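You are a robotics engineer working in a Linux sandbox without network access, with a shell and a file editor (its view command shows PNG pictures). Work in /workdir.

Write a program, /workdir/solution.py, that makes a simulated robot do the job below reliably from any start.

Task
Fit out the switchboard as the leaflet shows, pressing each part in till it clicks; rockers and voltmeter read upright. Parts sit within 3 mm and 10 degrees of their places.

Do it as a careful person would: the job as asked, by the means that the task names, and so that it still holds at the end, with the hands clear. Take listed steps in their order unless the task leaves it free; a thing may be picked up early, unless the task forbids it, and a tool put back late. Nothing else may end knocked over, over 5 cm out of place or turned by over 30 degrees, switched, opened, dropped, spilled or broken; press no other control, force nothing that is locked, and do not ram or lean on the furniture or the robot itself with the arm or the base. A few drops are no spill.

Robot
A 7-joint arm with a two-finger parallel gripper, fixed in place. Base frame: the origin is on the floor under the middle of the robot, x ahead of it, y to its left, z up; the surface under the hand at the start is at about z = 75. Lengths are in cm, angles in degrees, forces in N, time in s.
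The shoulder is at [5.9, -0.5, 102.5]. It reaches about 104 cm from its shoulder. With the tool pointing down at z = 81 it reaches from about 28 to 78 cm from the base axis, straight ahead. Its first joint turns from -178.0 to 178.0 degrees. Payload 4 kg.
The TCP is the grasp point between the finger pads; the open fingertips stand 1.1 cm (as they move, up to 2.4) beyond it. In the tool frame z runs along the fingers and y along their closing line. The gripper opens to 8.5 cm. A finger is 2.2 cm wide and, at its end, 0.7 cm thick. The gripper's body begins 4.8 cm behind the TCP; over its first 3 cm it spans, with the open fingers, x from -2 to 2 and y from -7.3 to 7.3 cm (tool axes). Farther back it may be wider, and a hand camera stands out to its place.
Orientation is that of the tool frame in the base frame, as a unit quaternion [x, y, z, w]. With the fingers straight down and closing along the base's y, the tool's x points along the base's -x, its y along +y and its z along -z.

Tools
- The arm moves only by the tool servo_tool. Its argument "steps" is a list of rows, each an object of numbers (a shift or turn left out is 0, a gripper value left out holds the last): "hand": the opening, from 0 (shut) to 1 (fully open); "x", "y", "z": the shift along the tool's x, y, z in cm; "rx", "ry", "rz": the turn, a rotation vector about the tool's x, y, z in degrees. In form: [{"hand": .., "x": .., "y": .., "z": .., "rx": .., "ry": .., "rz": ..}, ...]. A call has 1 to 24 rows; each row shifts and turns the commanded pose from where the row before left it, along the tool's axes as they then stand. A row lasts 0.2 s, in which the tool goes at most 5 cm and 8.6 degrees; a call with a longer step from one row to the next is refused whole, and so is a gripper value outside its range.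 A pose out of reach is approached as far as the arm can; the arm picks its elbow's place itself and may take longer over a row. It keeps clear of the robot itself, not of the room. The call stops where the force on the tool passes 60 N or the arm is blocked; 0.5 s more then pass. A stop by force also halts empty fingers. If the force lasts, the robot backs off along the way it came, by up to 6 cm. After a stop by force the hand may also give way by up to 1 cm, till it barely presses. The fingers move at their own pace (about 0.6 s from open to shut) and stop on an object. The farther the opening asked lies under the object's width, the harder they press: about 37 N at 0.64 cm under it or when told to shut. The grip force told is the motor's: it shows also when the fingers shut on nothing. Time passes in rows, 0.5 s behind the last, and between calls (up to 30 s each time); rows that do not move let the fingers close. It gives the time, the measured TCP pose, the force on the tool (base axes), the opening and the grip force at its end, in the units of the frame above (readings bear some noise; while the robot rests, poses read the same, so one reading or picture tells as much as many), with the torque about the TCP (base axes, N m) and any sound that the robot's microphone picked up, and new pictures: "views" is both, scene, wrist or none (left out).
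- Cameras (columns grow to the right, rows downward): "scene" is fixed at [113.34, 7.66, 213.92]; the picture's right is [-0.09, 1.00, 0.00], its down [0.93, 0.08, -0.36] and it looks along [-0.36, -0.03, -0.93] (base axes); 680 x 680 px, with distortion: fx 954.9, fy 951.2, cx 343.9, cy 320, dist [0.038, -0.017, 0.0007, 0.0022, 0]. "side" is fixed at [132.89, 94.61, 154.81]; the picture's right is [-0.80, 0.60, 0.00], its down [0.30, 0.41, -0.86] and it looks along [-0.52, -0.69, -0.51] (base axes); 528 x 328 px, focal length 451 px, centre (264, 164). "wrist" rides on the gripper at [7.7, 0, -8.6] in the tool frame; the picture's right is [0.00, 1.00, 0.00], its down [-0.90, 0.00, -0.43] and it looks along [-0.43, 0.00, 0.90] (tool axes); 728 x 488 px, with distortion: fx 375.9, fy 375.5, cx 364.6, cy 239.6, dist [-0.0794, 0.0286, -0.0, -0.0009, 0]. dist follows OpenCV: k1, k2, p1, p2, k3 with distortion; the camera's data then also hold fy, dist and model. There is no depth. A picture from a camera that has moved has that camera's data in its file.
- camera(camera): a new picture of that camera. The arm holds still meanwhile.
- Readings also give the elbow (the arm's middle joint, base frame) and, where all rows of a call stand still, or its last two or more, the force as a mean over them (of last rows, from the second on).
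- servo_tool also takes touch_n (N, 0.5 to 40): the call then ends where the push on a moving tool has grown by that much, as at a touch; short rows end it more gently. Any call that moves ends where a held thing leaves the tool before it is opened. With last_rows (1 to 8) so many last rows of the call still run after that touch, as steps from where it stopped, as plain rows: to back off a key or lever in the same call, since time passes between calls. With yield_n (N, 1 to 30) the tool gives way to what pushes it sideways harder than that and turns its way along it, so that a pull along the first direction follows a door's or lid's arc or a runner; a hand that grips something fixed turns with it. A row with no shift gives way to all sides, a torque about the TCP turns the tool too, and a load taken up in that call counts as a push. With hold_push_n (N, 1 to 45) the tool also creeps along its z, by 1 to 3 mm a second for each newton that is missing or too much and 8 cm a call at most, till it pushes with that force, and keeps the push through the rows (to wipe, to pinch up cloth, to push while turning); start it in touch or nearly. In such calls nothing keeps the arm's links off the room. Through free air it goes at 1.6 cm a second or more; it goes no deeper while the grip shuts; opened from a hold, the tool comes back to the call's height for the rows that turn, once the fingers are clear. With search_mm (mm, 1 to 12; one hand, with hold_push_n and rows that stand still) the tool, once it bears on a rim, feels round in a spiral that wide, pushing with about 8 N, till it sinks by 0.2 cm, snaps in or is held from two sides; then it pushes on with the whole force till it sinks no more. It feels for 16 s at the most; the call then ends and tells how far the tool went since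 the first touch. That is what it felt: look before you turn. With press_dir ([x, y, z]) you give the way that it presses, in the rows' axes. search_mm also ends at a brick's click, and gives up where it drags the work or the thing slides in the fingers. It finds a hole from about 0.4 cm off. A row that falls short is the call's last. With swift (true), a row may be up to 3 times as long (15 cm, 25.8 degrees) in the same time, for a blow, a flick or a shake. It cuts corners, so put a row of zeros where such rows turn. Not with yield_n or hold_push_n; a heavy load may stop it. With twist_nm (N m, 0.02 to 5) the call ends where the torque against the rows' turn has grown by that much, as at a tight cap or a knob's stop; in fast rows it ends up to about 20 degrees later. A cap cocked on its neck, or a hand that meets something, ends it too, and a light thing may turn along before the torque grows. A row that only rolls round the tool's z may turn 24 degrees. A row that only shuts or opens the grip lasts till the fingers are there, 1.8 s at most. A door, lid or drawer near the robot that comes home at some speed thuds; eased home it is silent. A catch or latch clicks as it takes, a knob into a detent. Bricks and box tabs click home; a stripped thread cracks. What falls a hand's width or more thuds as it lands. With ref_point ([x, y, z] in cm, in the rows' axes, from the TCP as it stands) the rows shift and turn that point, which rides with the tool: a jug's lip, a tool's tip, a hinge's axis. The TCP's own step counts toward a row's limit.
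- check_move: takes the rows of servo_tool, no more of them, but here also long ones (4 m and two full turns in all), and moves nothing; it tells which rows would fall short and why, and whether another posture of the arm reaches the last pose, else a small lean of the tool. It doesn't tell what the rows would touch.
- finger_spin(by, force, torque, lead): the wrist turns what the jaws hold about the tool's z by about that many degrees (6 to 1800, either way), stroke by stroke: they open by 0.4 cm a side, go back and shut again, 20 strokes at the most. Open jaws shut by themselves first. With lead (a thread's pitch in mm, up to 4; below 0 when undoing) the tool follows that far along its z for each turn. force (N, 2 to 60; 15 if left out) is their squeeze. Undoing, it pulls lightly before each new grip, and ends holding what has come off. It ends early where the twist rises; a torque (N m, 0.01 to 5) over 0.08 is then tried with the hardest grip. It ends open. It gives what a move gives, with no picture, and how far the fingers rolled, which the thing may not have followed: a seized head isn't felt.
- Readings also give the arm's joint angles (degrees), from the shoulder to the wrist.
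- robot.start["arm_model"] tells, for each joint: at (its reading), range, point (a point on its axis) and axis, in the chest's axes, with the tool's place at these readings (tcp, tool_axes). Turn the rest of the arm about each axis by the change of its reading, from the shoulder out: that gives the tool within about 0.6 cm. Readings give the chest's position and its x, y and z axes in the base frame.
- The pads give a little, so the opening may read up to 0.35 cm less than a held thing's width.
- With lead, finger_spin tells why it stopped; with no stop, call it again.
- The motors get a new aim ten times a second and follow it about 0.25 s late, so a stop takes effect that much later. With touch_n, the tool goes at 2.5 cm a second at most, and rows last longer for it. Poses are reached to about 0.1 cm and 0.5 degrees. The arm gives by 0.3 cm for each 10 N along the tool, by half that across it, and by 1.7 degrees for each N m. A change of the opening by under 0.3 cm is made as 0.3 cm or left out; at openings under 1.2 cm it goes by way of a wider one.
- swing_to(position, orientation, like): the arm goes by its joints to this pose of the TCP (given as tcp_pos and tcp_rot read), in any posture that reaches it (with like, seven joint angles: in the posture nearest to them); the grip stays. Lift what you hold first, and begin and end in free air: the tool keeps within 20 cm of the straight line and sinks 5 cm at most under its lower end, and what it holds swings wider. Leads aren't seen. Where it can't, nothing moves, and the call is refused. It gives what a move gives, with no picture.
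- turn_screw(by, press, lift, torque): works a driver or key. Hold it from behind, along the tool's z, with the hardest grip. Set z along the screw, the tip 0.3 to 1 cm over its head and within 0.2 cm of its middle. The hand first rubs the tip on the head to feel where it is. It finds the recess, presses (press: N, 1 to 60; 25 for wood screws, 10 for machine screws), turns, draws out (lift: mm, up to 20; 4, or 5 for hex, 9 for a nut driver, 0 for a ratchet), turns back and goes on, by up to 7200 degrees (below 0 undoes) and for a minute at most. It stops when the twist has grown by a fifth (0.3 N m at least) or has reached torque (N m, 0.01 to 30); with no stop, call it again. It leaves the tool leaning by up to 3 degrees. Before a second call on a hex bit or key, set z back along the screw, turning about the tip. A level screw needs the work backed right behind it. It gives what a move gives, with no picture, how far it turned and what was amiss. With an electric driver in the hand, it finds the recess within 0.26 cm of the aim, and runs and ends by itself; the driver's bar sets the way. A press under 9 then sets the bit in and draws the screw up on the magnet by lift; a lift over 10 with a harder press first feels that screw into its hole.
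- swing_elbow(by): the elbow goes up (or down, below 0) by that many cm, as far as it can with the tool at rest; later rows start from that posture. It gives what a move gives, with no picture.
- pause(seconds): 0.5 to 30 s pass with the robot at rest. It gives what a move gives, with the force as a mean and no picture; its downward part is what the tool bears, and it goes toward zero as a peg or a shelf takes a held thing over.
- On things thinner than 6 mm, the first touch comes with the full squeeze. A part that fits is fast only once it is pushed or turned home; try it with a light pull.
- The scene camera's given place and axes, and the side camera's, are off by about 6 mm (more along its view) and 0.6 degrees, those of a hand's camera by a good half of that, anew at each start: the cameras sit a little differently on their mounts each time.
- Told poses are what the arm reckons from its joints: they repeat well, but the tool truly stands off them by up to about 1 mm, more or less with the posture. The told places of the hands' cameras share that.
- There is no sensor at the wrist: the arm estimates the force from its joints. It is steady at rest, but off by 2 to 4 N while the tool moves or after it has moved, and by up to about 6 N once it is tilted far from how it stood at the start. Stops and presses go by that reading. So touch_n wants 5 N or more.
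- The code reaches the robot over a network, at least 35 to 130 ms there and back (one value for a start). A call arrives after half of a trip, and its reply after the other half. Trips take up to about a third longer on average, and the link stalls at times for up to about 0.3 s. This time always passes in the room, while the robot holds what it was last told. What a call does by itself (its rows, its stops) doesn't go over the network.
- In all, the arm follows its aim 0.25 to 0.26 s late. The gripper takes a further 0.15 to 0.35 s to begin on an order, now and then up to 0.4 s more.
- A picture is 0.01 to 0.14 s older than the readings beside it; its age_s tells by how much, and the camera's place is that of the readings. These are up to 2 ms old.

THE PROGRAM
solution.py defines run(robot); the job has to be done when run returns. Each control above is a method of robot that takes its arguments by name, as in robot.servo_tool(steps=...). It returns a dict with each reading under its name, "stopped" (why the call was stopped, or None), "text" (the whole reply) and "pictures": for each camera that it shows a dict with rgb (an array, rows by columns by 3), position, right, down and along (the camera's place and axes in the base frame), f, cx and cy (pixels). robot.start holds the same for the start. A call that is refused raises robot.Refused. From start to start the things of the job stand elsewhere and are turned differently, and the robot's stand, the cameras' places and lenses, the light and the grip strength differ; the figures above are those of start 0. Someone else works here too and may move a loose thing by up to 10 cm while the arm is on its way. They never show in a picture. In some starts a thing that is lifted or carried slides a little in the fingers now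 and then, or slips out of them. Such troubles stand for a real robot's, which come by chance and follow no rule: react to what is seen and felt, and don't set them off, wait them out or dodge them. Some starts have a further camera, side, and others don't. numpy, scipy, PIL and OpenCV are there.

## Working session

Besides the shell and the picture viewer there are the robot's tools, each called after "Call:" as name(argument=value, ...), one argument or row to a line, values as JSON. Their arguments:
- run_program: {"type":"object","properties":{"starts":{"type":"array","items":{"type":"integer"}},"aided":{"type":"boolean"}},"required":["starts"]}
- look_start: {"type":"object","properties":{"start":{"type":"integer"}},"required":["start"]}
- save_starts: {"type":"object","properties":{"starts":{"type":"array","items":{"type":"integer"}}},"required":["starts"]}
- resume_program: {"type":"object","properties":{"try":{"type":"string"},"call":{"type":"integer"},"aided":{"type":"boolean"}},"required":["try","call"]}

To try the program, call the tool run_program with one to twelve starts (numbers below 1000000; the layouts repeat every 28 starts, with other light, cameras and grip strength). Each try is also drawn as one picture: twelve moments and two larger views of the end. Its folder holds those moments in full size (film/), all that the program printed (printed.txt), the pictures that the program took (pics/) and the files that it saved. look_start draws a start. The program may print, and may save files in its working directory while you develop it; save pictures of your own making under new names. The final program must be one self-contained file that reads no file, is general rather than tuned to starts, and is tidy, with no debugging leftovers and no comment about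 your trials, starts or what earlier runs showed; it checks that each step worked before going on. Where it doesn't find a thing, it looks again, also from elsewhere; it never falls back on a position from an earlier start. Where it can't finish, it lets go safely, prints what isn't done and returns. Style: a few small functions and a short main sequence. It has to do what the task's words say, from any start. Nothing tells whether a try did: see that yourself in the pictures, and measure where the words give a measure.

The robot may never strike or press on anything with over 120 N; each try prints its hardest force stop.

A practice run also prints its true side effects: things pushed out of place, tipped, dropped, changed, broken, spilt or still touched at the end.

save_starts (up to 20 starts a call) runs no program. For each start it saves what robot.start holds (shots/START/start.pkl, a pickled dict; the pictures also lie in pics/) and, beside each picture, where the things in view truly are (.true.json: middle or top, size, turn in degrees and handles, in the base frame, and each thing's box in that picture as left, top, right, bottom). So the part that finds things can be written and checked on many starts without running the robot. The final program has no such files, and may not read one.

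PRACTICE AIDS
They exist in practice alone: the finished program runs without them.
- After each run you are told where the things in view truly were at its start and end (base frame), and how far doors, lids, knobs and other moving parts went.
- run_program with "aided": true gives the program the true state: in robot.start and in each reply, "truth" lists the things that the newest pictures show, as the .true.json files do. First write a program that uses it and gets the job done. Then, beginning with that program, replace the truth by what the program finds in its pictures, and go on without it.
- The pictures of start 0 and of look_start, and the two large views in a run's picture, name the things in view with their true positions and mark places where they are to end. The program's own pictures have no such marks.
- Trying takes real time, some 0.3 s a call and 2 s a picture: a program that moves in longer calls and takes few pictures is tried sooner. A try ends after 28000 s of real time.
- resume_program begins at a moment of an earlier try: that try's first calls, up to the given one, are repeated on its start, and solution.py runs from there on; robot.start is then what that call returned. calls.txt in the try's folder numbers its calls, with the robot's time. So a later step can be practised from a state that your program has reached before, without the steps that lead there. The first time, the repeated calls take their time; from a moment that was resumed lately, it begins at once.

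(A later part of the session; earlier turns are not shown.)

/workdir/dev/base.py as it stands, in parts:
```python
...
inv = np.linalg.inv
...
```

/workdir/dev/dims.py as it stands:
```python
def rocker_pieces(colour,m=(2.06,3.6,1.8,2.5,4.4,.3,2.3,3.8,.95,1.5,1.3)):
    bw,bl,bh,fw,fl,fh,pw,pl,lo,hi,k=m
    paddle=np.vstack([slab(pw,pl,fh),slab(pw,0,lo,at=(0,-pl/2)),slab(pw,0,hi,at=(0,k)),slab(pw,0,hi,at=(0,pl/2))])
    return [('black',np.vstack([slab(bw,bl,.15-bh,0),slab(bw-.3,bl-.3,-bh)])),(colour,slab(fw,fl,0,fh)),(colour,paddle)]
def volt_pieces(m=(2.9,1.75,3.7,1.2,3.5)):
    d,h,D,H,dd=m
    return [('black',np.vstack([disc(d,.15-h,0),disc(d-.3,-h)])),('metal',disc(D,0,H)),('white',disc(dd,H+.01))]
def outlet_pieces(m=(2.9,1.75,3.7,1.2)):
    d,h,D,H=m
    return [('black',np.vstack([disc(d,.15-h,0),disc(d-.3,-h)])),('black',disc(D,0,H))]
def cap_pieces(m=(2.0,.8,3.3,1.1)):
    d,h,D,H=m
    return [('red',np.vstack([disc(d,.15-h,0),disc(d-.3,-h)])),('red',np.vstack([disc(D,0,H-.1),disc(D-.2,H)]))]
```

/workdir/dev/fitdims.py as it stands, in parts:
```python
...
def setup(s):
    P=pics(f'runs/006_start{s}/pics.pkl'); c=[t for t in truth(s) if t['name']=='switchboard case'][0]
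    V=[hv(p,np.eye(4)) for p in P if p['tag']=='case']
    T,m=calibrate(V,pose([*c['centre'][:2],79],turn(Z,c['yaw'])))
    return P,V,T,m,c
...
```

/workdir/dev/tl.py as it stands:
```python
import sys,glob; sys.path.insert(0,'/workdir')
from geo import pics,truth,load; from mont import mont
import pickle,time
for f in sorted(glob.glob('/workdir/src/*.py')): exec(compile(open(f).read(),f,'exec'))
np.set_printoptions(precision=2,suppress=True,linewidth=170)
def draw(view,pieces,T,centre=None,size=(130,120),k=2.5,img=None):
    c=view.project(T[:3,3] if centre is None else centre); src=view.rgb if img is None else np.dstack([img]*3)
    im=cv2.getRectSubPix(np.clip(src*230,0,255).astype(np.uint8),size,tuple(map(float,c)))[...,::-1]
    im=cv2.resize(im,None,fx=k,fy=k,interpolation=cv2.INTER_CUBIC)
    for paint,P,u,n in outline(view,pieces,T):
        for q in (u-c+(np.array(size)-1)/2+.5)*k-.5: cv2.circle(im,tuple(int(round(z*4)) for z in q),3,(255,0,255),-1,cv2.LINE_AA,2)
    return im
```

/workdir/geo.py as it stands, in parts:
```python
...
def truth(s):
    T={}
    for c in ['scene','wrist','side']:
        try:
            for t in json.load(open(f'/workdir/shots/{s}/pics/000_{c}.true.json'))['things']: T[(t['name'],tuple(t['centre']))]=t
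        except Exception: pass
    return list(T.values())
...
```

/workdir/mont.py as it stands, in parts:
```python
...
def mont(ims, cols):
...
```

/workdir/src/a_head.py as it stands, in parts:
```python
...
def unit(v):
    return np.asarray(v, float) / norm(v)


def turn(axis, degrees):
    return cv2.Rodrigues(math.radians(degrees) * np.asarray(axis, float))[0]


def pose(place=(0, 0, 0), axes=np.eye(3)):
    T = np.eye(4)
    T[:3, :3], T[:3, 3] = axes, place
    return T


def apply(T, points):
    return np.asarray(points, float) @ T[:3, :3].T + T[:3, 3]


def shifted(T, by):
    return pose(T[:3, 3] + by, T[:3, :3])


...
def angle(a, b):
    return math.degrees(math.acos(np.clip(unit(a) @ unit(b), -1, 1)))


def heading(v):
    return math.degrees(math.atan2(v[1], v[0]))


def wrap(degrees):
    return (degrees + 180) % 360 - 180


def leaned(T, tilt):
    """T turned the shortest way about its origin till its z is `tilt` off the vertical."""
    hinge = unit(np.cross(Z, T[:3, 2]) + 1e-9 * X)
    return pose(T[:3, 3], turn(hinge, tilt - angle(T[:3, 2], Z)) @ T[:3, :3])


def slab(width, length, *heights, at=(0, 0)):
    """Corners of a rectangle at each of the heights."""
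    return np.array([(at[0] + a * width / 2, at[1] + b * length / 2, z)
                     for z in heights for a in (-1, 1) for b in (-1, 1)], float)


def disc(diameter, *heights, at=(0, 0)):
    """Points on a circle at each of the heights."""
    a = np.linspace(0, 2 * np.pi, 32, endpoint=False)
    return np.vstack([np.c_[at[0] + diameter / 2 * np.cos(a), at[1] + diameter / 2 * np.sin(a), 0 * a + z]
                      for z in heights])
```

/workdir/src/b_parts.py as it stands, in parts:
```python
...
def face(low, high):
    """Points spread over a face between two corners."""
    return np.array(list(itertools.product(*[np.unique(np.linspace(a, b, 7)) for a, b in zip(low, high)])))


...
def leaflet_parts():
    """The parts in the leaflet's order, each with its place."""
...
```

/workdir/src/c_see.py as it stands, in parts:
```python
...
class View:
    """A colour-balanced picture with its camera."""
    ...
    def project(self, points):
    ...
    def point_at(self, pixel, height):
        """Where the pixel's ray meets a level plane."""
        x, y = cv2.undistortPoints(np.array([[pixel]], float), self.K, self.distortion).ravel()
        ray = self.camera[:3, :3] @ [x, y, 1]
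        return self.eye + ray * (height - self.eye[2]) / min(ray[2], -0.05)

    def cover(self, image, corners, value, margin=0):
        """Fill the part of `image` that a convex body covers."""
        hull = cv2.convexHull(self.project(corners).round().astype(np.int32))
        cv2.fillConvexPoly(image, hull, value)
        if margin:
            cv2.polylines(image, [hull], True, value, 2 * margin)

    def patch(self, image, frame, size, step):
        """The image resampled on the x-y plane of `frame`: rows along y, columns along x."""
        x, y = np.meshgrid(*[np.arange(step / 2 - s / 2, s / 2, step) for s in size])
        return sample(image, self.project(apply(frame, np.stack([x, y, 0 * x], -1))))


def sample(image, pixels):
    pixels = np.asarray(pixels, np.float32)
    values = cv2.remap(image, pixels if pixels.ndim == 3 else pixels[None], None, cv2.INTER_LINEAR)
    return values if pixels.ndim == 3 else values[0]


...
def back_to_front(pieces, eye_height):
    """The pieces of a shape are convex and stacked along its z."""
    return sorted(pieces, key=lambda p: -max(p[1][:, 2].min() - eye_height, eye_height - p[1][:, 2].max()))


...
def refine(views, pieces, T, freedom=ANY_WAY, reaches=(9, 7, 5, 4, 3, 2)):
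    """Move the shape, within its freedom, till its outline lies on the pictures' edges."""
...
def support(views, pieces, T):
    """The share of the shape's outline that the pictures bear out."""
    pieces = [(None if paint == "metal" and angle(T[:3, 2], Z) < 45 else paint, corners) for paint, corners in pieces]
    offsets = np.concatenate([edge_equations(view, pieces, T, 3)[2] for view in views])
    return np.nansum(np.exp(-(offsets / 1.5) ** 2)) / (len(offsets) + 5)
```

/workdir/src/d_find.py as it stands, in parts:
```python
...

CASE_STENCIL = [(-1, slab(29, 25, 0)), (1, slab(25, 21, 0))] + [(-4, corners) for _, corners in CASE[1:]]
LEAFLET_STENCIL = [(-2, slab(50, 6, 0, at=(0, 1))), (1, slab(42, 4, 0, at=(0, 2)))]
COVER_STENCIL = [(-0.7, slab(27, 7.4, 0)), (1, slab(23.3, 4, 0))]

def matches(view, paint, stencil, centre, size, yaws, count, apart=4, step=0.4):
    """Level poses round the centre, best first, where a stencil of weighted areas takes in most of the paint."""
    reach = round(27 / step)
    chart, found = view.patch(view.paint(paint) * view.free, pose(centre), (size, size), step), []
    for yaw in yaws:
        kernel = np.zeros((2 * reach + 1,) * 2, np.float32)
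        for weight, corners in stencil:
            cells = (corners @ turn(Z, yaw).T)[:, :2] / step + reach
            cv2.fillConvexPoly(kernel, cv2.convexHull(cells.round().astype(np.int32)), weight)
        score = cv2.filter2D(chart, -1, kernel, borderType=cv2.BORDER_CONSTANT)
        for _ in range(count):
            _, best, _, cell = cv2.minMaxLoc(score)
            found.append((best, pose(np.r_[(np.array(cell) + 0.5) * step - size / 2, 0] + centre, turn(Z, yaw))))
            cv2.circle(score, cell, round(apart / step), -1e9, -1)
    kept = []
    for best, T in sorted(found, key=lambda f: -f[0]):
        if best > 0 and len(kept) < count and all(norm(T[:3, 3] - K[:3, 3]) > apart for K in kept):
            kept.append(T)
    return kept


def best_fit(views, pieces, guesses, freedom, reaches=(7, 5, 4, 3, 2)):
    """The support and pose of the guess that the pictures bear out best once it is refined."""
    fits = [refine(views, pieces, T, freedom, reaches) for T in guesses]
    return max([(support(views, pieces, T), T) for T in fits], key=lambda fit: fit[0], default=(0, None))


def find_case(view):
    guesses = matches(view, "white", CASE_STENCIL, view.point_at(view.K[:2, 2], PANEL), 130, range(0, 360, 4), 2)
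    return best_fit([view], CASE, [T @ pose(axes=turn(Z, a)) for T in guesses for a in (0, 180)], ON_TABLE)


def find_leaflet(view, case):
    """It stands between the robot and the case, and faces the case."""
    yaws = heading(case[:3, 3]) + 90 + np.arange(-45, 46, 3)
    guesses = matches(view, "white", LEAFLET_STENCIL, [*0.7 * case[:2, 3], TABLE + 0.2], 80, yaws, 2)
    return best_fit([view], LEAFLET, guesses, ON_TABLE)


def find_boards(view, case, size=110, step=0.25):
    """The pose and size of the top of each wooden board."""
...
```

```bash
cd /workdir && cat >> src/d_find.py <<'E'


def facing(direction):
    return turn(unit(np.cross(Z, direction) + 1e-9 * X), angle(Z, direction))


@lru_cache(maxsize=None)
def stencils(part):
    """The part's turns, and how it looks from afar in each: 6 cm square, its head's paint and its black apart."""
    spins = range(0, 360, 24) if part.kind in ("rocker", "breaker") else [0]
    heights = np.linspace(1, -1, 64 if len(spins) > 1 else 160)
    turns = [facing(turn(Z, 137.5 * k) @ [math.sqrt(1 - z * z), 0, z]) @ turn(Z, spin)
             for k, z in enumerate(heights) for spin in spins]
    middle, looks = part.pieces[-1][1].mean(0), []
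    for R in turns:
        look = np.zeros((144, 144, 3), np.uint8)
        for paint, corners in back_to_front(part.pieces, 1000 * R[2, 2]):
            cells = (((corners - middle) @ R.T)[:, :2] * 24 + 71.5).round().astype(np.int32)
            cv2.fillConvexPoly(look, cv2.convexHull(cells), (0, 255, 0) if paint == "black" else (255, 0, 0))
        looks.append(cv2.resize(look, (36, 36), interpolation=cv2.INTER_AREA)[..., :2].transpose(2, 0, 1).ravel() / 255)
    return np.array(turns), np.array(looks, np.float32), middle


def attitudes(view, part, spot, floor):
    """A few unlike poses in which the part would look as the picture does at the spot."""
    turns, looks, middle = stencils(part)
    frame = pose(spot, facing(unit(view.eye - spot)))
    paints = [view.patch((2 * view.paint(p) - 1) * view.free, frame, (9, 9), 1 / 6) for p in (part.pieces[-1][0], "black")]
    scores = np.lib.stride_tricks.sliding_window_view(np.stack(paints), (2, 36, 36)).reshape(19 * 19, -1) @ looks.T
    telling = (1, 2) if part.kind in ("rocker", "breaker") else (2,)
    kept = []
    for k in np.argsort(-scores.max(0))[:60]:
        R = frame[:3, :3] @ turns[k]
        if len(kept) < 5 and all(max(angle(R[:, i], T[:3, i]) for i in telling) > 35 for T in kept):
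            row, column = divmod(scores[:, k].argmax(), 19)
            T = pose(apply(frame, [(column - 9) / 6, (row - 9) / 6, 0]) - R @ middle, R)
            ray = view.eye - T[:3, 3]
            kept.append(shifted(T, ray * (floor - apply(T, part.corners)[:, 2].min()) / ray[2]))
    return kept


def blobs(view, paint, centre, size, allowed, grain, step=0.25):
    """Spots round the centre where a square of `grain` holds most of the paint."""
    chart = cv2.blur(view.patch(view.paint(paint) * allowed, pose(centre), (size, size), step), (round(grain / step),) * 2)
    for _ in range(5):
        _, share, _, cell = cv2.minMaxLoc(chart)
        if share < 0.3:
            return
        yield np.r_[(np.array(cell) + 0.5) * step - size / 2, 0] + centre
        cv2.circle(chart, cell, round(2.8 / step), 0, -1)


def settle(bench, views, part, T, reaches=(9, 7, 5, 4, 3, 2)):
    """The score and pose of the part refined from T; it has to rest on something."""
    if part.kind == "breaker" and angle(T[:3, 2], Z) < 15 and T[2, 3] > HOLDER_TOP - 0.4 and bench.in_holder(T):
        return best_fit(views, part.head, [pose([*T[:2, 3], HOLDER_TOP], leaned(T, 0)[:3, :3])], ON_TABLE, reaches)
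    T = refine(views, part.pieces, T, ANY_WAY, reaches)
    fits = [(0, T)]
    if angle(T[:3, 2], Z) < 20:
        head = T @ pose(part.pieces[-1][1].mean(0))
        fits.append((0.06, refine(views, part.pieces, leaned(head, 0) @ inv(head) @ T, UPRIGHT, reaches[-3:])))
    return max(((bonus + support(views, part.pieces, T) - bench.unrest(apply(T, part.corners)), T) for bonus, T in fits),
               key=lambda fit: fit[0])


def sightings(bench, views, part, centre, size, on_case=False):
    """Scores and poses, best first, of what looks like the part within a square round the centre."""
    view, found = views[0], []
    centre = np.array([*centre[:2], PANEL + 1.5 if on_case else BOARD_TOP + 1.7])
    allowed = bench.unexplained(view, part, on_case)
    if part.kind == "cover":
        return sorted((settle(bench, views, part, shifted(T, -2.2 * Z))
                       for T in matches(view, "clear", allowed, COVER_STENCIL, centre, size + 30, range(0, 180, 4), 3)),
                      key=lambda fit: -fit[0])
    for paint in ["white", "black"] if part.kind == "voltmeter" else [part.pieces[-1][0]]:
        for spot in blobs(view, paint, centre, size, allowed, 1 if part.kind == "breaker" else 1.75):
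            guesses = attitudes(view, part, spot, bench.floor(spot[None], 0)[0])
            if part.kind == "breaker":
                guesses.append(pose([*view.point_at(view.project(spot), HOLDER_TOP + 1.5)[:2], HOLDER_TOP], bench.holder[:3, :3]))
            best = max((settle(bench, views, part, T) for T in guesses), key=lambda fit: fit[0])
            if part.kind == "rocker":
                best = max(best, settle(bench, views, part, best[1] @ HALF_TURN, (5, 4, 3, 2)), key=lambda fit: fit[0])
            found.append(best)
    return sorted((fit for fit in found if not bench.taken(part, fit[1])), key=lambda fit: -fit[0])


def needle_turn(views, T):
    """How far the voltmeter's dial is turned from T, by its red needle; None if that does not show."""
    turns, radii = np.arange(0, 360, 2), np.linspace(0.5, 1.25, 8)
    rays = np.array([[turn(Z, NEEDLE + a) @ [r, 0, 1.23] for r in radii] for a in turns])
    colour = np.mean([sample(view.rgb, view.project(apply(T, rays))) for view in views], axis=(0, 2))
    redness = colour[:, 0] - colour[:, 1]
    redness -= np.median(redness)
    best = turns[redness.argmax()]
    return best if redness.max() > max(0.015, 2 * redness[abs(wrap(turns - best)) > 30].max()) else None


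def lettering_turn(views, T):
    """0 or 180: a rocker's name stands just below its middle, with a blank above; None if that does not show."""
    ink = np.zeros(2)
    for view, (k, y) in itertools.product(views, enumerate((-0.45, 0.45))):
        face_up = T @ pose([0, y, 1.27 + 0.13 * y])
        shade = view.patch(view.rgb, face_up, (1.7, 0.6), 0.05).mean(2)
        ink[k] += abs(np.diff(shade, axis=1)).mean() * view.patch(view.free, face_up, (1.7, 0.6), 0.1).min()
    return 180 * ink.argmax() if ink.max() > 1.6 * ink.min() + 0.002 else None


def read_way_up(views, part):
    """Turn the part's pose to the way that its face reads, if that matters and can be seen."""
    reader = {"voltmeter": needle_turn, "rocker": lettering_turn}.get(part.kind)
    facing_us = [view for view in views if angle(view.eye - part.centre, part.where[:3, 2]) < 50]
    spin = 0 if reader is None else reader(facing_us, part.where) if facing_us else None
    part.readable = spin is not None
    if spin:
        part.where = part.where @ pose(axes=turn(Z, spin))
        if part.kind == "rocker":
            part.where = refine(views, part.pieces, part.where, UPRIGHT if angle(part.where[:3, 2], Z) < 1 else ANY_WAY, (4, 3, 2))
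E
python - <<'E'
s=open('src/d_find.py').read()
s=s.replace("def matches(view, paint, stencil,","def matches(view, paint, allowed, stencil,").replace("view.paint(paint) * view.free, pose(centre), (size, size), step), []","view.paint(paint) * allowed, pose(centre), (size, size), step), []")
s=s.replace('matches(view, "white", ','matches(view, "white", view.free, ').replace("[T @ pose(axes=turn(Z, a)) for T in guesses for a in (0, 180)]","guesses + [T @ HALF_TURN for T in guesses]")
s=s.replace("CASE_STENCIL = ","HALF_TURN = pose(axes=turn(Z, 180))\nNEEDLE = 225    # where the voltmeter's needle rests when the dial reads upright\nCASE_STENCIL = ")
open('src/d_find.py','w').write(s)
E
cat > src/e_body.py <<'E'


# ---------------------------------------------------------------- the robot's body

SHOULDER = np.array([6.0, 0.0, 102.5])
UPPER_ARM, FOREARM, HAND, LONGEST = 42.08, 31.43, 30.95, 72.3
HAND_CAMERA = pose([7.7, 0, -8.6], turn(Y, -25.5))    # in the tool frame, looking along its z
FLIP = np.diag([-1.0, -1, 1])


def azimuth(point):
    return heading(point - SHOULDER)


def stretch(T):
    """The distance from shoulder to wrist."""
    return norm(T[..., :3, 3] - HAND * T[..., :3, 2] - SHOULDER, axis=-1)


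def joints(T):
    """The joint angles, elbow up, for a pose of the tool; None if it is beyond the arm."""
    wrist, length = T[:3, 3] - HAND * T[:3, 2] - SHOULDER, stretch(T)
    if not 24 < length < LONGEST:
        return None
    elbow = math.acos((length ** 2 - UPPER_ARM ** 2 - FOREARM ** 2) / (2 * UPPER_ARM * FOREARM))
    lift = math.acos(wrist[2] / length) - math.atan2(FOREARM * math.sin(elbow), UPPER_ARM + FOREARM * math.cos(elbow))
    M = (turn(Z, heading(wrist)) @ turn(Y, math.degrees(lift + elbow))).T @ T[:3, :3] @ FLIP
    q = np.array([heading(wrist), math.degrees(lift), 0, math.degrees(elbow),
                  -heading(M[:, 2]), angle(M[:, 2], Z), -heading([-M[2, 0], M[2, 1]])])
    return q if abs(q[4]) < 130 and 18 < q[5] < 113 and abs(q[6]) < 166 else None


def tool_pose(q):
    upper, fore = turn(Z, q[0]) @ turn(Y, q[1]), turn(Z, q[0]) @ turn(Y, q[1] + q[3])
    R = fore @ turn(Z, -q[4]) @ turn(Y, q[5]) @ turn(Z, -q[6]) @ FLIP
    return pose(SHOULDER + UPPER_ARM * upper[:, 2] + FOREARM * fore[:, 2] + HAND * R[:, 2], R)


def pointing_down(yaw, tilt):
    """The tool's axes with its camera toward `yaw` and raised by `tilt`."""
    return turn(Z, yaw) @ turn(Y, -tilt) @ np.diag([1.0, -1, -1])


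def fingertip(gap):
    """How far the fingers end beyond the TCP."""
    return math.sqrt(5.75 ** 2 - (gap / 2 - 0.57) ** 2) - 3.3


def finger_links(gap):
    """Each link of the two fingers: its half width along the tool's x, and its outline in y and z."""
    y, z = gap / 2, fingertip(gap)
    crank = math.radians(39 - 5.4 * gap)
    knuckle = (3.76 + 3.17 * math.cos(crank), -8.35 + 3.17 * math.sin(crank))
    links = [(1.1, [(y, z), (y + 0.7, z), (y + 0.7, z - 3.75), (y, z - 3.75)]),
             (0.7, [(y + 0.7, z - 0.6), (y + 1.2, z - 1), (y + 1.5, z - 3.2), (y + 0.7, z - 3.2)]),
             (1.35, [(y + 0.7, z - 3), (y + 1.6, z - 3.1), (y + 3.1, z - 4.8), (y + 3, z - 5.6), (y + 0.2, z - 5), (y + 0.2, z - 3.8)]),
             (1.95, [(y + 0.2, z - 4), (y + 1.3, z - 4), (2, -8), (0.7, -7.6)]),
             (0.9, [(y + 3.15, z - 5), knuckle, (3, -9), (y + 1.5, z - 5)])]
    return [(half, np.array(line) * [side, 1]) for half, line in links for side in (-1, 1)]


@lru_cache(maxsize=None)
def hand_points(gap):
    """Points on the fingers, palm, wrist and camera, in the tool frame."""
    points = [disc(7.6, -7.8, -10, -12, -14)[::3], disc(9.6, -16, -20, -25, -30, -36)[::3],
              apply(HAND_CAMERA, face((-2.4, -2.4, -3), (2.4, 2.4, 0))[::6])]
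    for half, line in finger_links(gap):
        spacing = 0.45 if line[:, 1].max() > -1.5 else 1.4
        for a, b in zip(line, np.roll(line, -1, 0)):
            edge = np.linspace(a, b, math.ceil(norm(b - a) / spacing), endpoint=False)
            points += [np.c_[np.full(len(edge), x), edge] for x in (-half, 0, half)]
    return np.vstack(points)


def forearm_points(q):
    upper, fore = turn(Z, q[0]) @ turn(Y, q[1]), turn(Z, q[0]) @ turn(Y, q[1] + q[3])
    return apply(pose(SHOULDER + UPPER_ARM * upper[:, 2], fore), FOREARM_SKIN)


FOREARM_SKIN = disc(11, 0, 8, 16, 24, 32)[::4]
E
cat > src/f_bench.py <<'E'


# ---------------------------------------------------------------- what is known of the bench

def block(T, corners):
    """The box, or cylinder, round some corners: its frame's inverse, half sizes and rounding."""
    low, high = corners.min(0), corners.max(0)
    return inv(T @ pose((low + high) / 2)), (high - low) / 2, (high - low)[0] / 2 * (len(corners) > 24)


class Room:
    """Blocks on the table that the hand has to keep off."""

    def __init__(self, blocks, floor=TABLE):
        self.frames, self.halves, self.roundings = (np.array(column) for column in zip(*blocks))
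        self.floor = floor

    def clearance(self, points, limit=2.0):
        """The least distance from the points to any block or the floor, up to a limit; below 0 inside."""
        least = min(limit, points[:, 2].min() - self.floor)
        if least < 0:
            return least
        outside = abs(self.frames[:, :3, :3] @ points.T + self.frames[:, :3, 3:]) - self.halves[..., None]
        which, point = np.nonzero(outside.max(1) < least)
        rounding, (x, y, z) = self.roundings[which], outside[which, :, point].T
        x, y = x + rounding, y + rounding
        side = np.hypot(np.maximum(x, 0), np.maximum(y, 0)) + np.minimum(np.maximum(x, y), 0) - rounding
        return (np.hypot(np.maximum(side, 0), np.maximum(z, 0)) + np.minimum(np.maximum(side, z), 0)).min(initial=least)


@dataclass
class Bench:
    parts: list
    case: np.ndarray = None
    leaflet: np.ndarray = None
    holder: np.ndarray = None
    boards: list = field(default_factory=list)
    spots: list = field(default_factory=list)    # free places on the mat, each with its radius

    def seat(self, part, spin=0):
        return self.case @ pose(part.seat, turn(Z, spin))

    def floor(self, points, margin):
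        """The height of what lies under each point, with the boards and the case grown by a margin."""
        heights = np.full(len(points), TABLE)
        for T, size in self.boards + [(self.case, np.array([25, 21]))]:
            heights[(abs(apply(inv(T), points)[:, :2]) < size / 2 + margin).all(1)] = T[2, 3]
        return heights

    def unrest(self, corners):
        """A penalty for a body that would float, or sink into the mat or a board."""
        floating = (corners[:, 2] - self.floor(corners, 0.8)).min()
        sunk = (np.minimum(self.floor(corners, -0.8), BOARD_TOP) - corners[:, 2]).max()
        return 0.4 * np.clip(max(floating, sunk) - 0.3, 0, 0.6)

    def in_holder(self, T):
        return (abs(apply(inv(self.holder), T[:3, 3])[:2]) < [11, 1.5]).all()

    def others(self, part):
        return [other for other in self.parts if other is not part and other.where is not None]

    def taken(self, part, T):
        """Whether another part is known to be where this one would be."""
        return part.kind != "cover" and any(other.kind != "cover" and norm(other.centre - apply(T, part.middle)) < 1.5
                                            for other in self.others(part))

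    def unexplained(self, view, part, on_case):
        """1 where the picture shows neither the robot, the leaflet, a seated part nor (if it is left out) the case."""
        mask = view.free.copy()
        view.cover(mask, apply(self.leaflet, slab(45, 32, 0, at=(0, 14.85)) @ LEAFLET_LEAN.T), 0)
        if not on_case:
            view.cover(mask, apply(self.case, slab(25, 21, 0, TABLE - PANEL)), 0, 1)
        for other in self.others(part):
            if other.seated:
                view.cover(mask, apply(other.where, np.vstack([c for _, c in other.head])), 0, 2)
        return mask

    def room(self, without=None, floor=TABLE):
        face_on = self.leaflet @ pose(axes=LEAFLET_LEAN)
        blocks = [block(face_on, slab(44.5, 32, -3, 0.8, at=(0, 14.85))), block(self.leaflet, slab(44.5, 11, 0, 24, at=(0, 17.5))),
                  block(self.case, slab(25.1, 21.1, 0, -9))]
        blocks += [block(self.case, slab(0.5, 3.3, 0, 0.75, at=(x, BREAKER_ROW))) for x in (-11.05, 11.05)]
        blocks += [block(T, slab(*(size + 1), 0, -5)) for T, size in self.boards]
        if self.holder is not None:
            blocks.append(block(self.holder, slab(23, 4.8, 0, -5)))
        blocks += [block(other.where, corners) for other in self.others(without) for _, corners in other.pieces]
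        return Room(blocks, floor)
E
cat > dev/t3.py <<'E'
exec(open('/workdir/dev/tl.py').read())
def hv(p,mount):
    v=View(p,mount); v.free[440:]=0
    for w,line in finger_links(p['gap']): v.cover(v.free,apply(p['tool'],[(x,y,z) for x in (-w,w) for y,z in line]),0,4)
    return v
exec('def calibrate'+open('dev/fitdims.py').read().split('def calibrate')[1].split('if __name__')[0])
TN={'voltmeter':'round voltmeter','outlet':'black power outlet','cap':'red outlet cap','cover':'clear breaker cover'}
def mkbench(s):
    P,V,C,m,c=setup(s); ps=[p for p in P if p['tag']=='scene'][0]; sv=View(ps); _,Cs=find_case(sv); sv.camera=C@inv(Cs)@sv.told
    b=Bench(leaflet_parts(),C,find_leaflet(sv,C)[1],None,list(find_boards(sv,C)))
    t=[t for t in truth(s) if t['name']=='blue breaker'][0]; b.holder=pose([*t['centre'][:2],HOLDER_TOP],turn(Z,t['yaw']))
    return P,m,sv,b
if __name__=='__main__':
  ims=[]
  for s in (5,6,11,13,24,27):
    P,m,sv,b=mkbench(s)
    for part in b.parts:
        n=TN.get(part.name,part.name); tag={'breaker':'breakers','cover':'cover'}.get(part.kind,n)
        ps=[p for p in P if p['tag']==tag]
        if tag=='cover': ps=[p for p in P if p['tag']=='survey2']+ps
        vs=[hv(p,m) for p in ps]; ts=[t for t in ps[0]['truth'] if t['name']==n]; t0=time.time()
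        if not ts: print('no truth',n); continue
        F=sightings(b,vs,part,np.array(ts[0]['centre']),26)
        if not F: print(s,n,'NONE'); continue
        part.where=F[0][1]; w0=part.where; read_way_up(vs,part); t=min(ts,key=lambda t:norm(part.centre-t['centre']))
        print(s,part.name[:10].ljust(10),np.array([f[0] for f in F][:4]),part.centre-t['centre'],round(angle(part.where[:3,2],Z)),t['tilt'],round(wrap(heading(part.where[:3,1])-90-t['yaw'])) if part.kind not in('cap','outlet') else '',part.readable,'flip' if part.kind=='rocker' and w0[:3,1]@part.where[:3,1]<0 else '',round(time.time()-t0,1))
        if s in (6,24): ims.append(draw(vs[1],part.head if part.kind=='breaker' else part.pieces,part.where,k=2))
  cv2.imwrite('v/b.png',mont(ims,7))
E
python dev/t3.py
```

```text
5 voltmeter  [0.5  0.5  0.26] [ 0.03 -0.14 -0.02] 76 76 -88 False  0.3
5 outlet     [0.9  0.9  0.53 0.41] [ 0.07 -0.16 -0.14] 0 0  True  0.4
5 cap        [1.   0.36] [ 0.07 -0.11 -0.18] 0 0  True  0.2
5 green rock [0.7 0.7] [ 0.11 -0.2  -0.08] 69 69 0 False  0.4
5 white rock [0.71 0.7  0.35 0.33] [ 0.17 -0.16 -0.01] 81 82 0 False  0.6
5 blue rocke [0.66 0.66] [ 0.03 -0.09  0.01] 80 82 -1 False  0.4
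5 red rocker [0.72 0.72] [ 0.14 -0.11 -0.15] 81 83 -65 False  0.4
5 yellow roc [0.72] [ 0.09 -0.1  -0.06] 81 82 -1 False  0.3
5 orange bre [0.72 0.71 0.37] [ 0.16 -0.08  0.05] 0 0 0 True  0.3
5 orange bre [0.71 0.37] [ 0.08 -0.07  0.05] 0 0 1 True  0.3
5 red breake [0.77 0.58] [ 0.   -0.41  0.02] 13 0 -179 True  0.2
5 red breake [0.58] [0.38 0.24 0.26] 158 0 1 True  0.2
5 blue break [0.42] [ 0.1  -0.51  0.11] 164 0 2 True  0.2
5 cover      [0.83 0.67 0.63] [ 0.06 -0.06 -0.08] 0 0 -180 True  0.2
6 voltmeter  [0.62 0.36 0.35 0.33] [-14.54   1.12   0.59] 117 76 -41 False  0.7
6 black power outlet NONE
6 cap        [1.] [ 0.03  0.03 -0.22] 0 0  True  0.1
6 green rock [0.67 0.66] [ 0.09 -0.02 -0.04] 61 62 1 True  0.4
6 white rock [0.64 0.4  0.27] [ 0.14 -0.13  0.08] 70 82 0 False  0.5
6 blue rocke [0.74 0.66] [ 0.09  0.07 -0.02] 81 82 1 False  0.4
6 red rocker [0.64 0.48] [-0.17 -0.02 -0.05] 97 110 178 False  0.4
6 yellow roc [0.67 0.65] [ 0.03  0.01 -0.08] 81 82 -1 False  0.4
6 orange bre [0.65 0.43 0.41] [0.02 0.02 0.05] 0 0 1 True  0.3
6 orange bre [0.43 0.41] [0.06 4.54 0.3 ] 155 0 -178 True  0.3
6 red breake [0.58] [ 0.03 -0.03  0.05] 0 0 3 True  0.2
6 red breaker NONE
6 blue break [0.31] [ 0.02 -0.01  0.05] 0 0 -3 True  0.2
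6 cover      [0.73 0.52 0.51] [ 0.04  0.02 -0.03] 12 14 1 True  0.2
11 voltmeter  [0.77 0.76 0.44 0.14] [ 0.22  0.01 -0.27] 0 0 -1 True  0.6
11 black power outlet NONE
11 cap        [0.72 0.29 0.26 0.18] [ 0.18 -0.04 -0.02] 55 55  True  0.3
11 green rock [0.72 0.64] [ 0.2   0.06 -0.19] 87 87 78 False  0.4
11 white rocker NONE
11 blue rocke [0.61 0.53] [ 0.19  0.03 -0.1 ] 80 82 1 False  0.4
11 red rocker [0.72 0.71] [0.17 0.08 0.03] 0 0 0 True  0.4
11 yellow roc [0.76 0.75] [ 0.21 -0.01 -0.13] 81 82 0 False  0.4
11 orange bre [0.74 0.61 0.39] [0.03 0.15 0.05] 0 0 1 True  0.3
11 orange bre [0.61 0.39] [0.02 4.54 0.05] 0 0 -1 True  0.3
11 red breake [0.72] [ 0.21 -0.21  0.04] 167 0 1 True  0.2
11 red breaker NONE
11 blue break [0.5] [ 0.37 -0.12  0.23] 13 0 -179 True  0.2
11 cover      [0.81 0.65 0.64] [ 0.11  0.18 -0.09] 0 0 -180 True  0.2
13 voltmeter  [0.99 0.98 0.36 0.24] [-0.07 -0.1  -0.13] 0 0 0 True  0.9
13 outlet     [0.89 0.3  0.29 0.22] [-0.04 -0.15 -0.11] 0 0  True  0.4
13 cap        [1.01] [-0.04 -0.15 -0.12] 0 0  True  0.1
13 green rock [0.79 0.79] [-0.04 -0.15 -0.15] 82 82 -1 False  0.4
13 white rock [0.71 0.71 0.14] [ 0.03 -0.03 -0.04] 79 82 1 False  0.6
13 blue rocke [0.74 0.74] [-0.09 -0.08  0.01] 46 49 0 True  0.4
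13 red rocker [0.71 0.71] [ 0.   -0.13  0.09] 81 82 0 False  0.5
13 yellow roc [0.81 0.81] [-0.1  -0.08 -0.16] 46 49 -1 True  0.4
13 orange bre [0.79 0.76 0.47 0.41] [ 0.06 -0.11  0.05] 0 0 1 True  0.3
13 orange bre [0.76 0.47 0.41] [ 0.07 -0.15  0.05] 0 0 1 True  0.3
13 red breake [0.76 0.72] [-0.13 -0.49  0.01] 14 0 -178 True  0.2
13 red breake [0.72] [ 0.09 -0.12  0.05] 0 0 3 True  0.2
13 blue break [0.52] [ 0.04 -0.43  0.17] 167 0 -179 True  0.2
13 cover      [0.48 0.45 0.24] [4.34 1.59 0.02] 0 0 180 True  0.2
24 voltmeter  [0.98 0.97 0.43 0.4 ] [ 0.02  0.06 -0.12] 0 0 -1 True  0.6
24 outlet     [0.84 0.84 0.4  0.26] [ 0.05  0.06 -0.27] 78 77  True  0.4
24 cap        [0.73] [-0.   -0.02 -0.2 ] 53 54  True  0.1
24 green rock [0.6 0.6] [ 0.02 -0.01 -0.09] 83 82 0 False  0.4
24 white rock [0.65 0.59 0.37] [ 0.08 -0.01 -0.01] 80 82 0 False  0.5
24 blue rocke [0.74 0.73] [ 0.09 -0.01 -0.02] 78 82 0 False  0.4
24 red rocker [0.7 0.7] [ 0.01 -0.16  0.14] 71 82 1 False  0.4
24 yellow roc [0.74 0.73] [ 0.02  0.05 -0.06] 81 82 0 False  0.3
24 orange bre [0.75 0.55 0.39] [-0.    0.05  0.05] 0 0 -179 True  0.2
24 orange bre [0.55 0.39] [0.13 4.63 0.19] 10 0 -3 True  0.2
24 red breake [0.77] [ 0.17 -0.33  0.03] 166 0 1 True  0.1
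24 red breaker NONE
24 blue break [0.44] [ 0.4  -0.22  0.1 ] 16 0 -178 True  0.2
24 cover      [0.87 0.64 0.64] [ 0.02  0.09 -0.08] 0 0 -1 True  0.2
27 voltmeter  [0.76 0.74 0.51 0.51] [ 0.17 -0.05 -0.29] 4 0 0 True  1.0
27 outlet     [0.85 0.84 0.35 0.25] [ 0.06 -0.1  -0.2 ] 0 0  True  0.3
27 cap        [1.] [ 0.06 -0.06 -0.26] 0 0  True  0.1
27 green rock [0.84 0.83] [ 0.06 -0.08 -0.01] 0 0 0 True  0.4
27 white rock [0.76 0.75 0.46 0.36] [ 0.07 -0.14 -0.13] 79 82 0 False  0.7
27 blue rocke [0.74 0.73] [-0.09 -0.07  0.04] 100 107 179 False  0.4
27 red rocker [0.76 0.76 0.51] [ 0.06 -0.06  0.04] 79 82 0 False  0.5
27 yellow roc [0.8 0.8] [ 0.07  0.01 -0.05] 81 82 0 False  0.4
27 orange bre [0.78 0.53 0.4 ] [0.04 0.   0.05] 0 0 -179 True  0.3
27 orange bre [0.53 0.4 ] [-0.01  4.41  0.05] 0 0 -1 True  0.3
27 red breake [0.77] [ 0.22 -0.41  0.01] 165 0 2 True  0.2
27 red breaker NONE
27 blue break [0.54] [ 0.38 -0.31  0.05] 163 0 -178 True  0.2
27 cover      [0.33 0.21 0.13] [0.1  0.14 0.66] 0 18 -2 True  0.2
```

View /workdir/v/b.png

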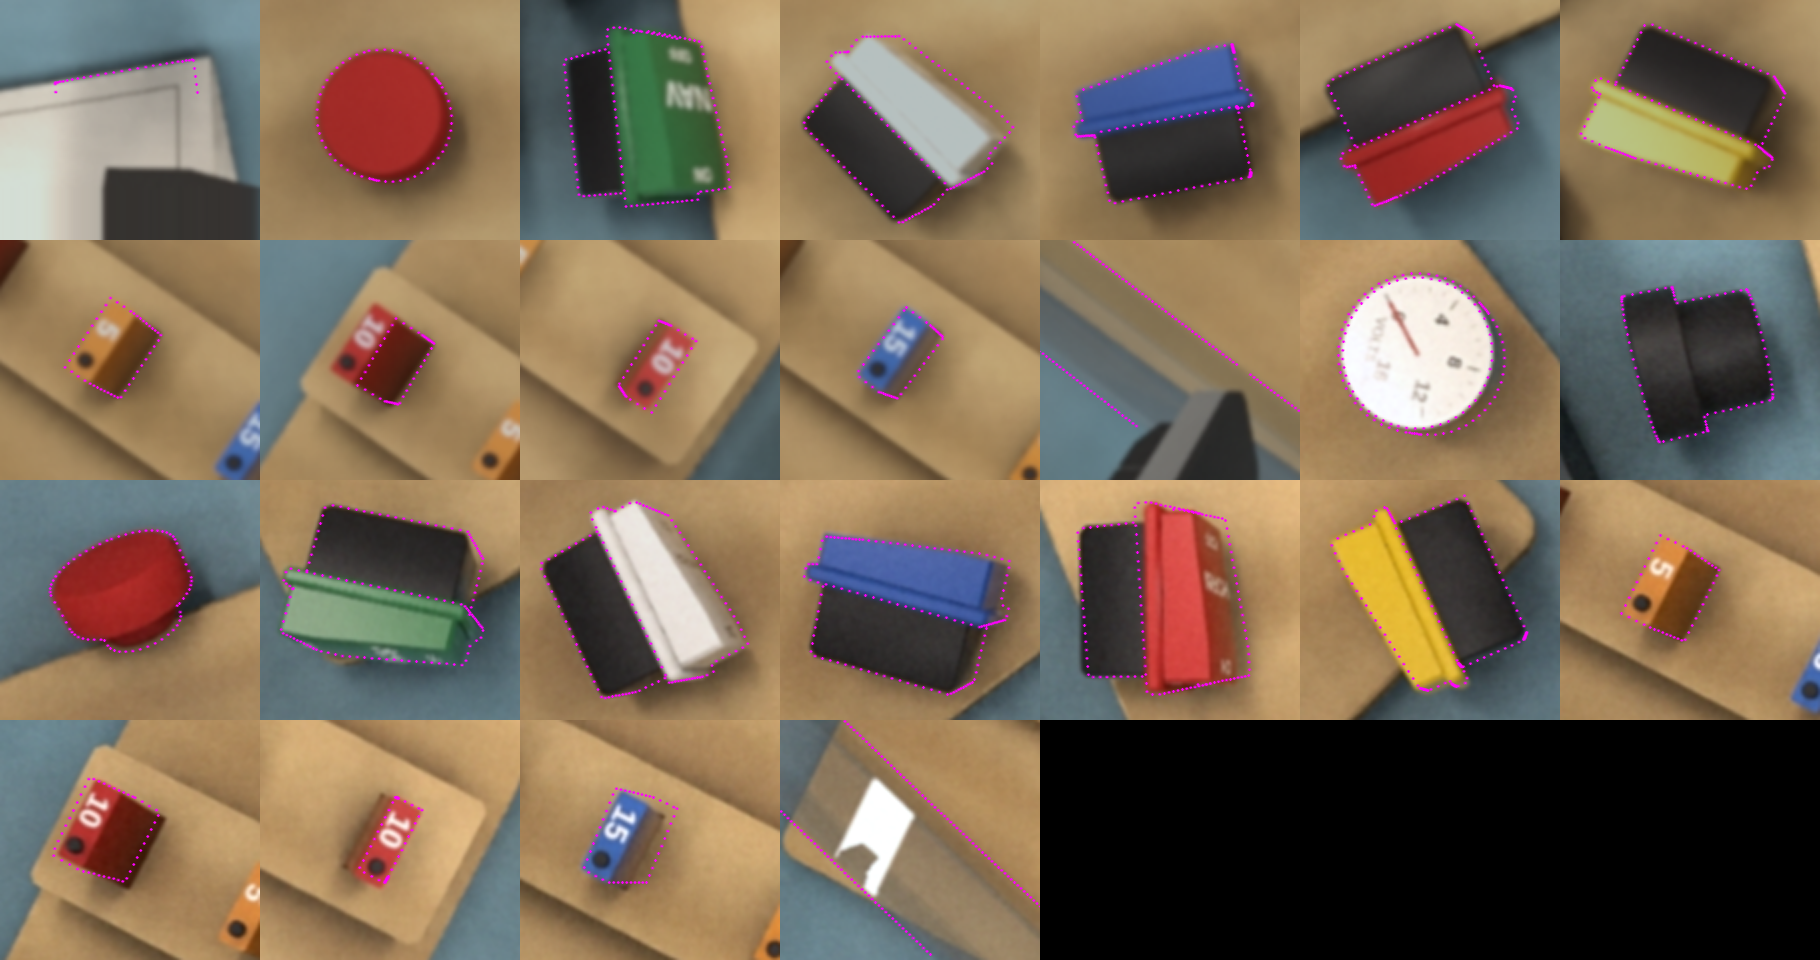

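```bash
cd /workdir && cat > /tmp/m.py <<'E'
exec(open('/workdir/dev/t3.py').read().split("if __name__=='__main__'")[0])
ims=[]
for s,tag in ((6,'round voltmeter'),(11,'black power outlet'),(11,'white rocker'),(13,'survey2'),(27,'cover'),(27,'survey2')):
    P,m,sv,b=mkbench(s)
    for p in [p for p in P if p['tag']==tag][:2 if tag=='cover' else 1]:
        v=hv(p,m); a=b.unexplained(v,b.parts[0],False)
        ims.append(cv2.resize(np.clip(v.rgb*(150+100*a[...,None]),0,255).astype(np.uint8)[...,::-1],None,fx=.8,fy=.8))
cv2.imwrite('v/c.png',mont(ims,3))
E
python /tmp/m.py
```

```text
(no output)
```

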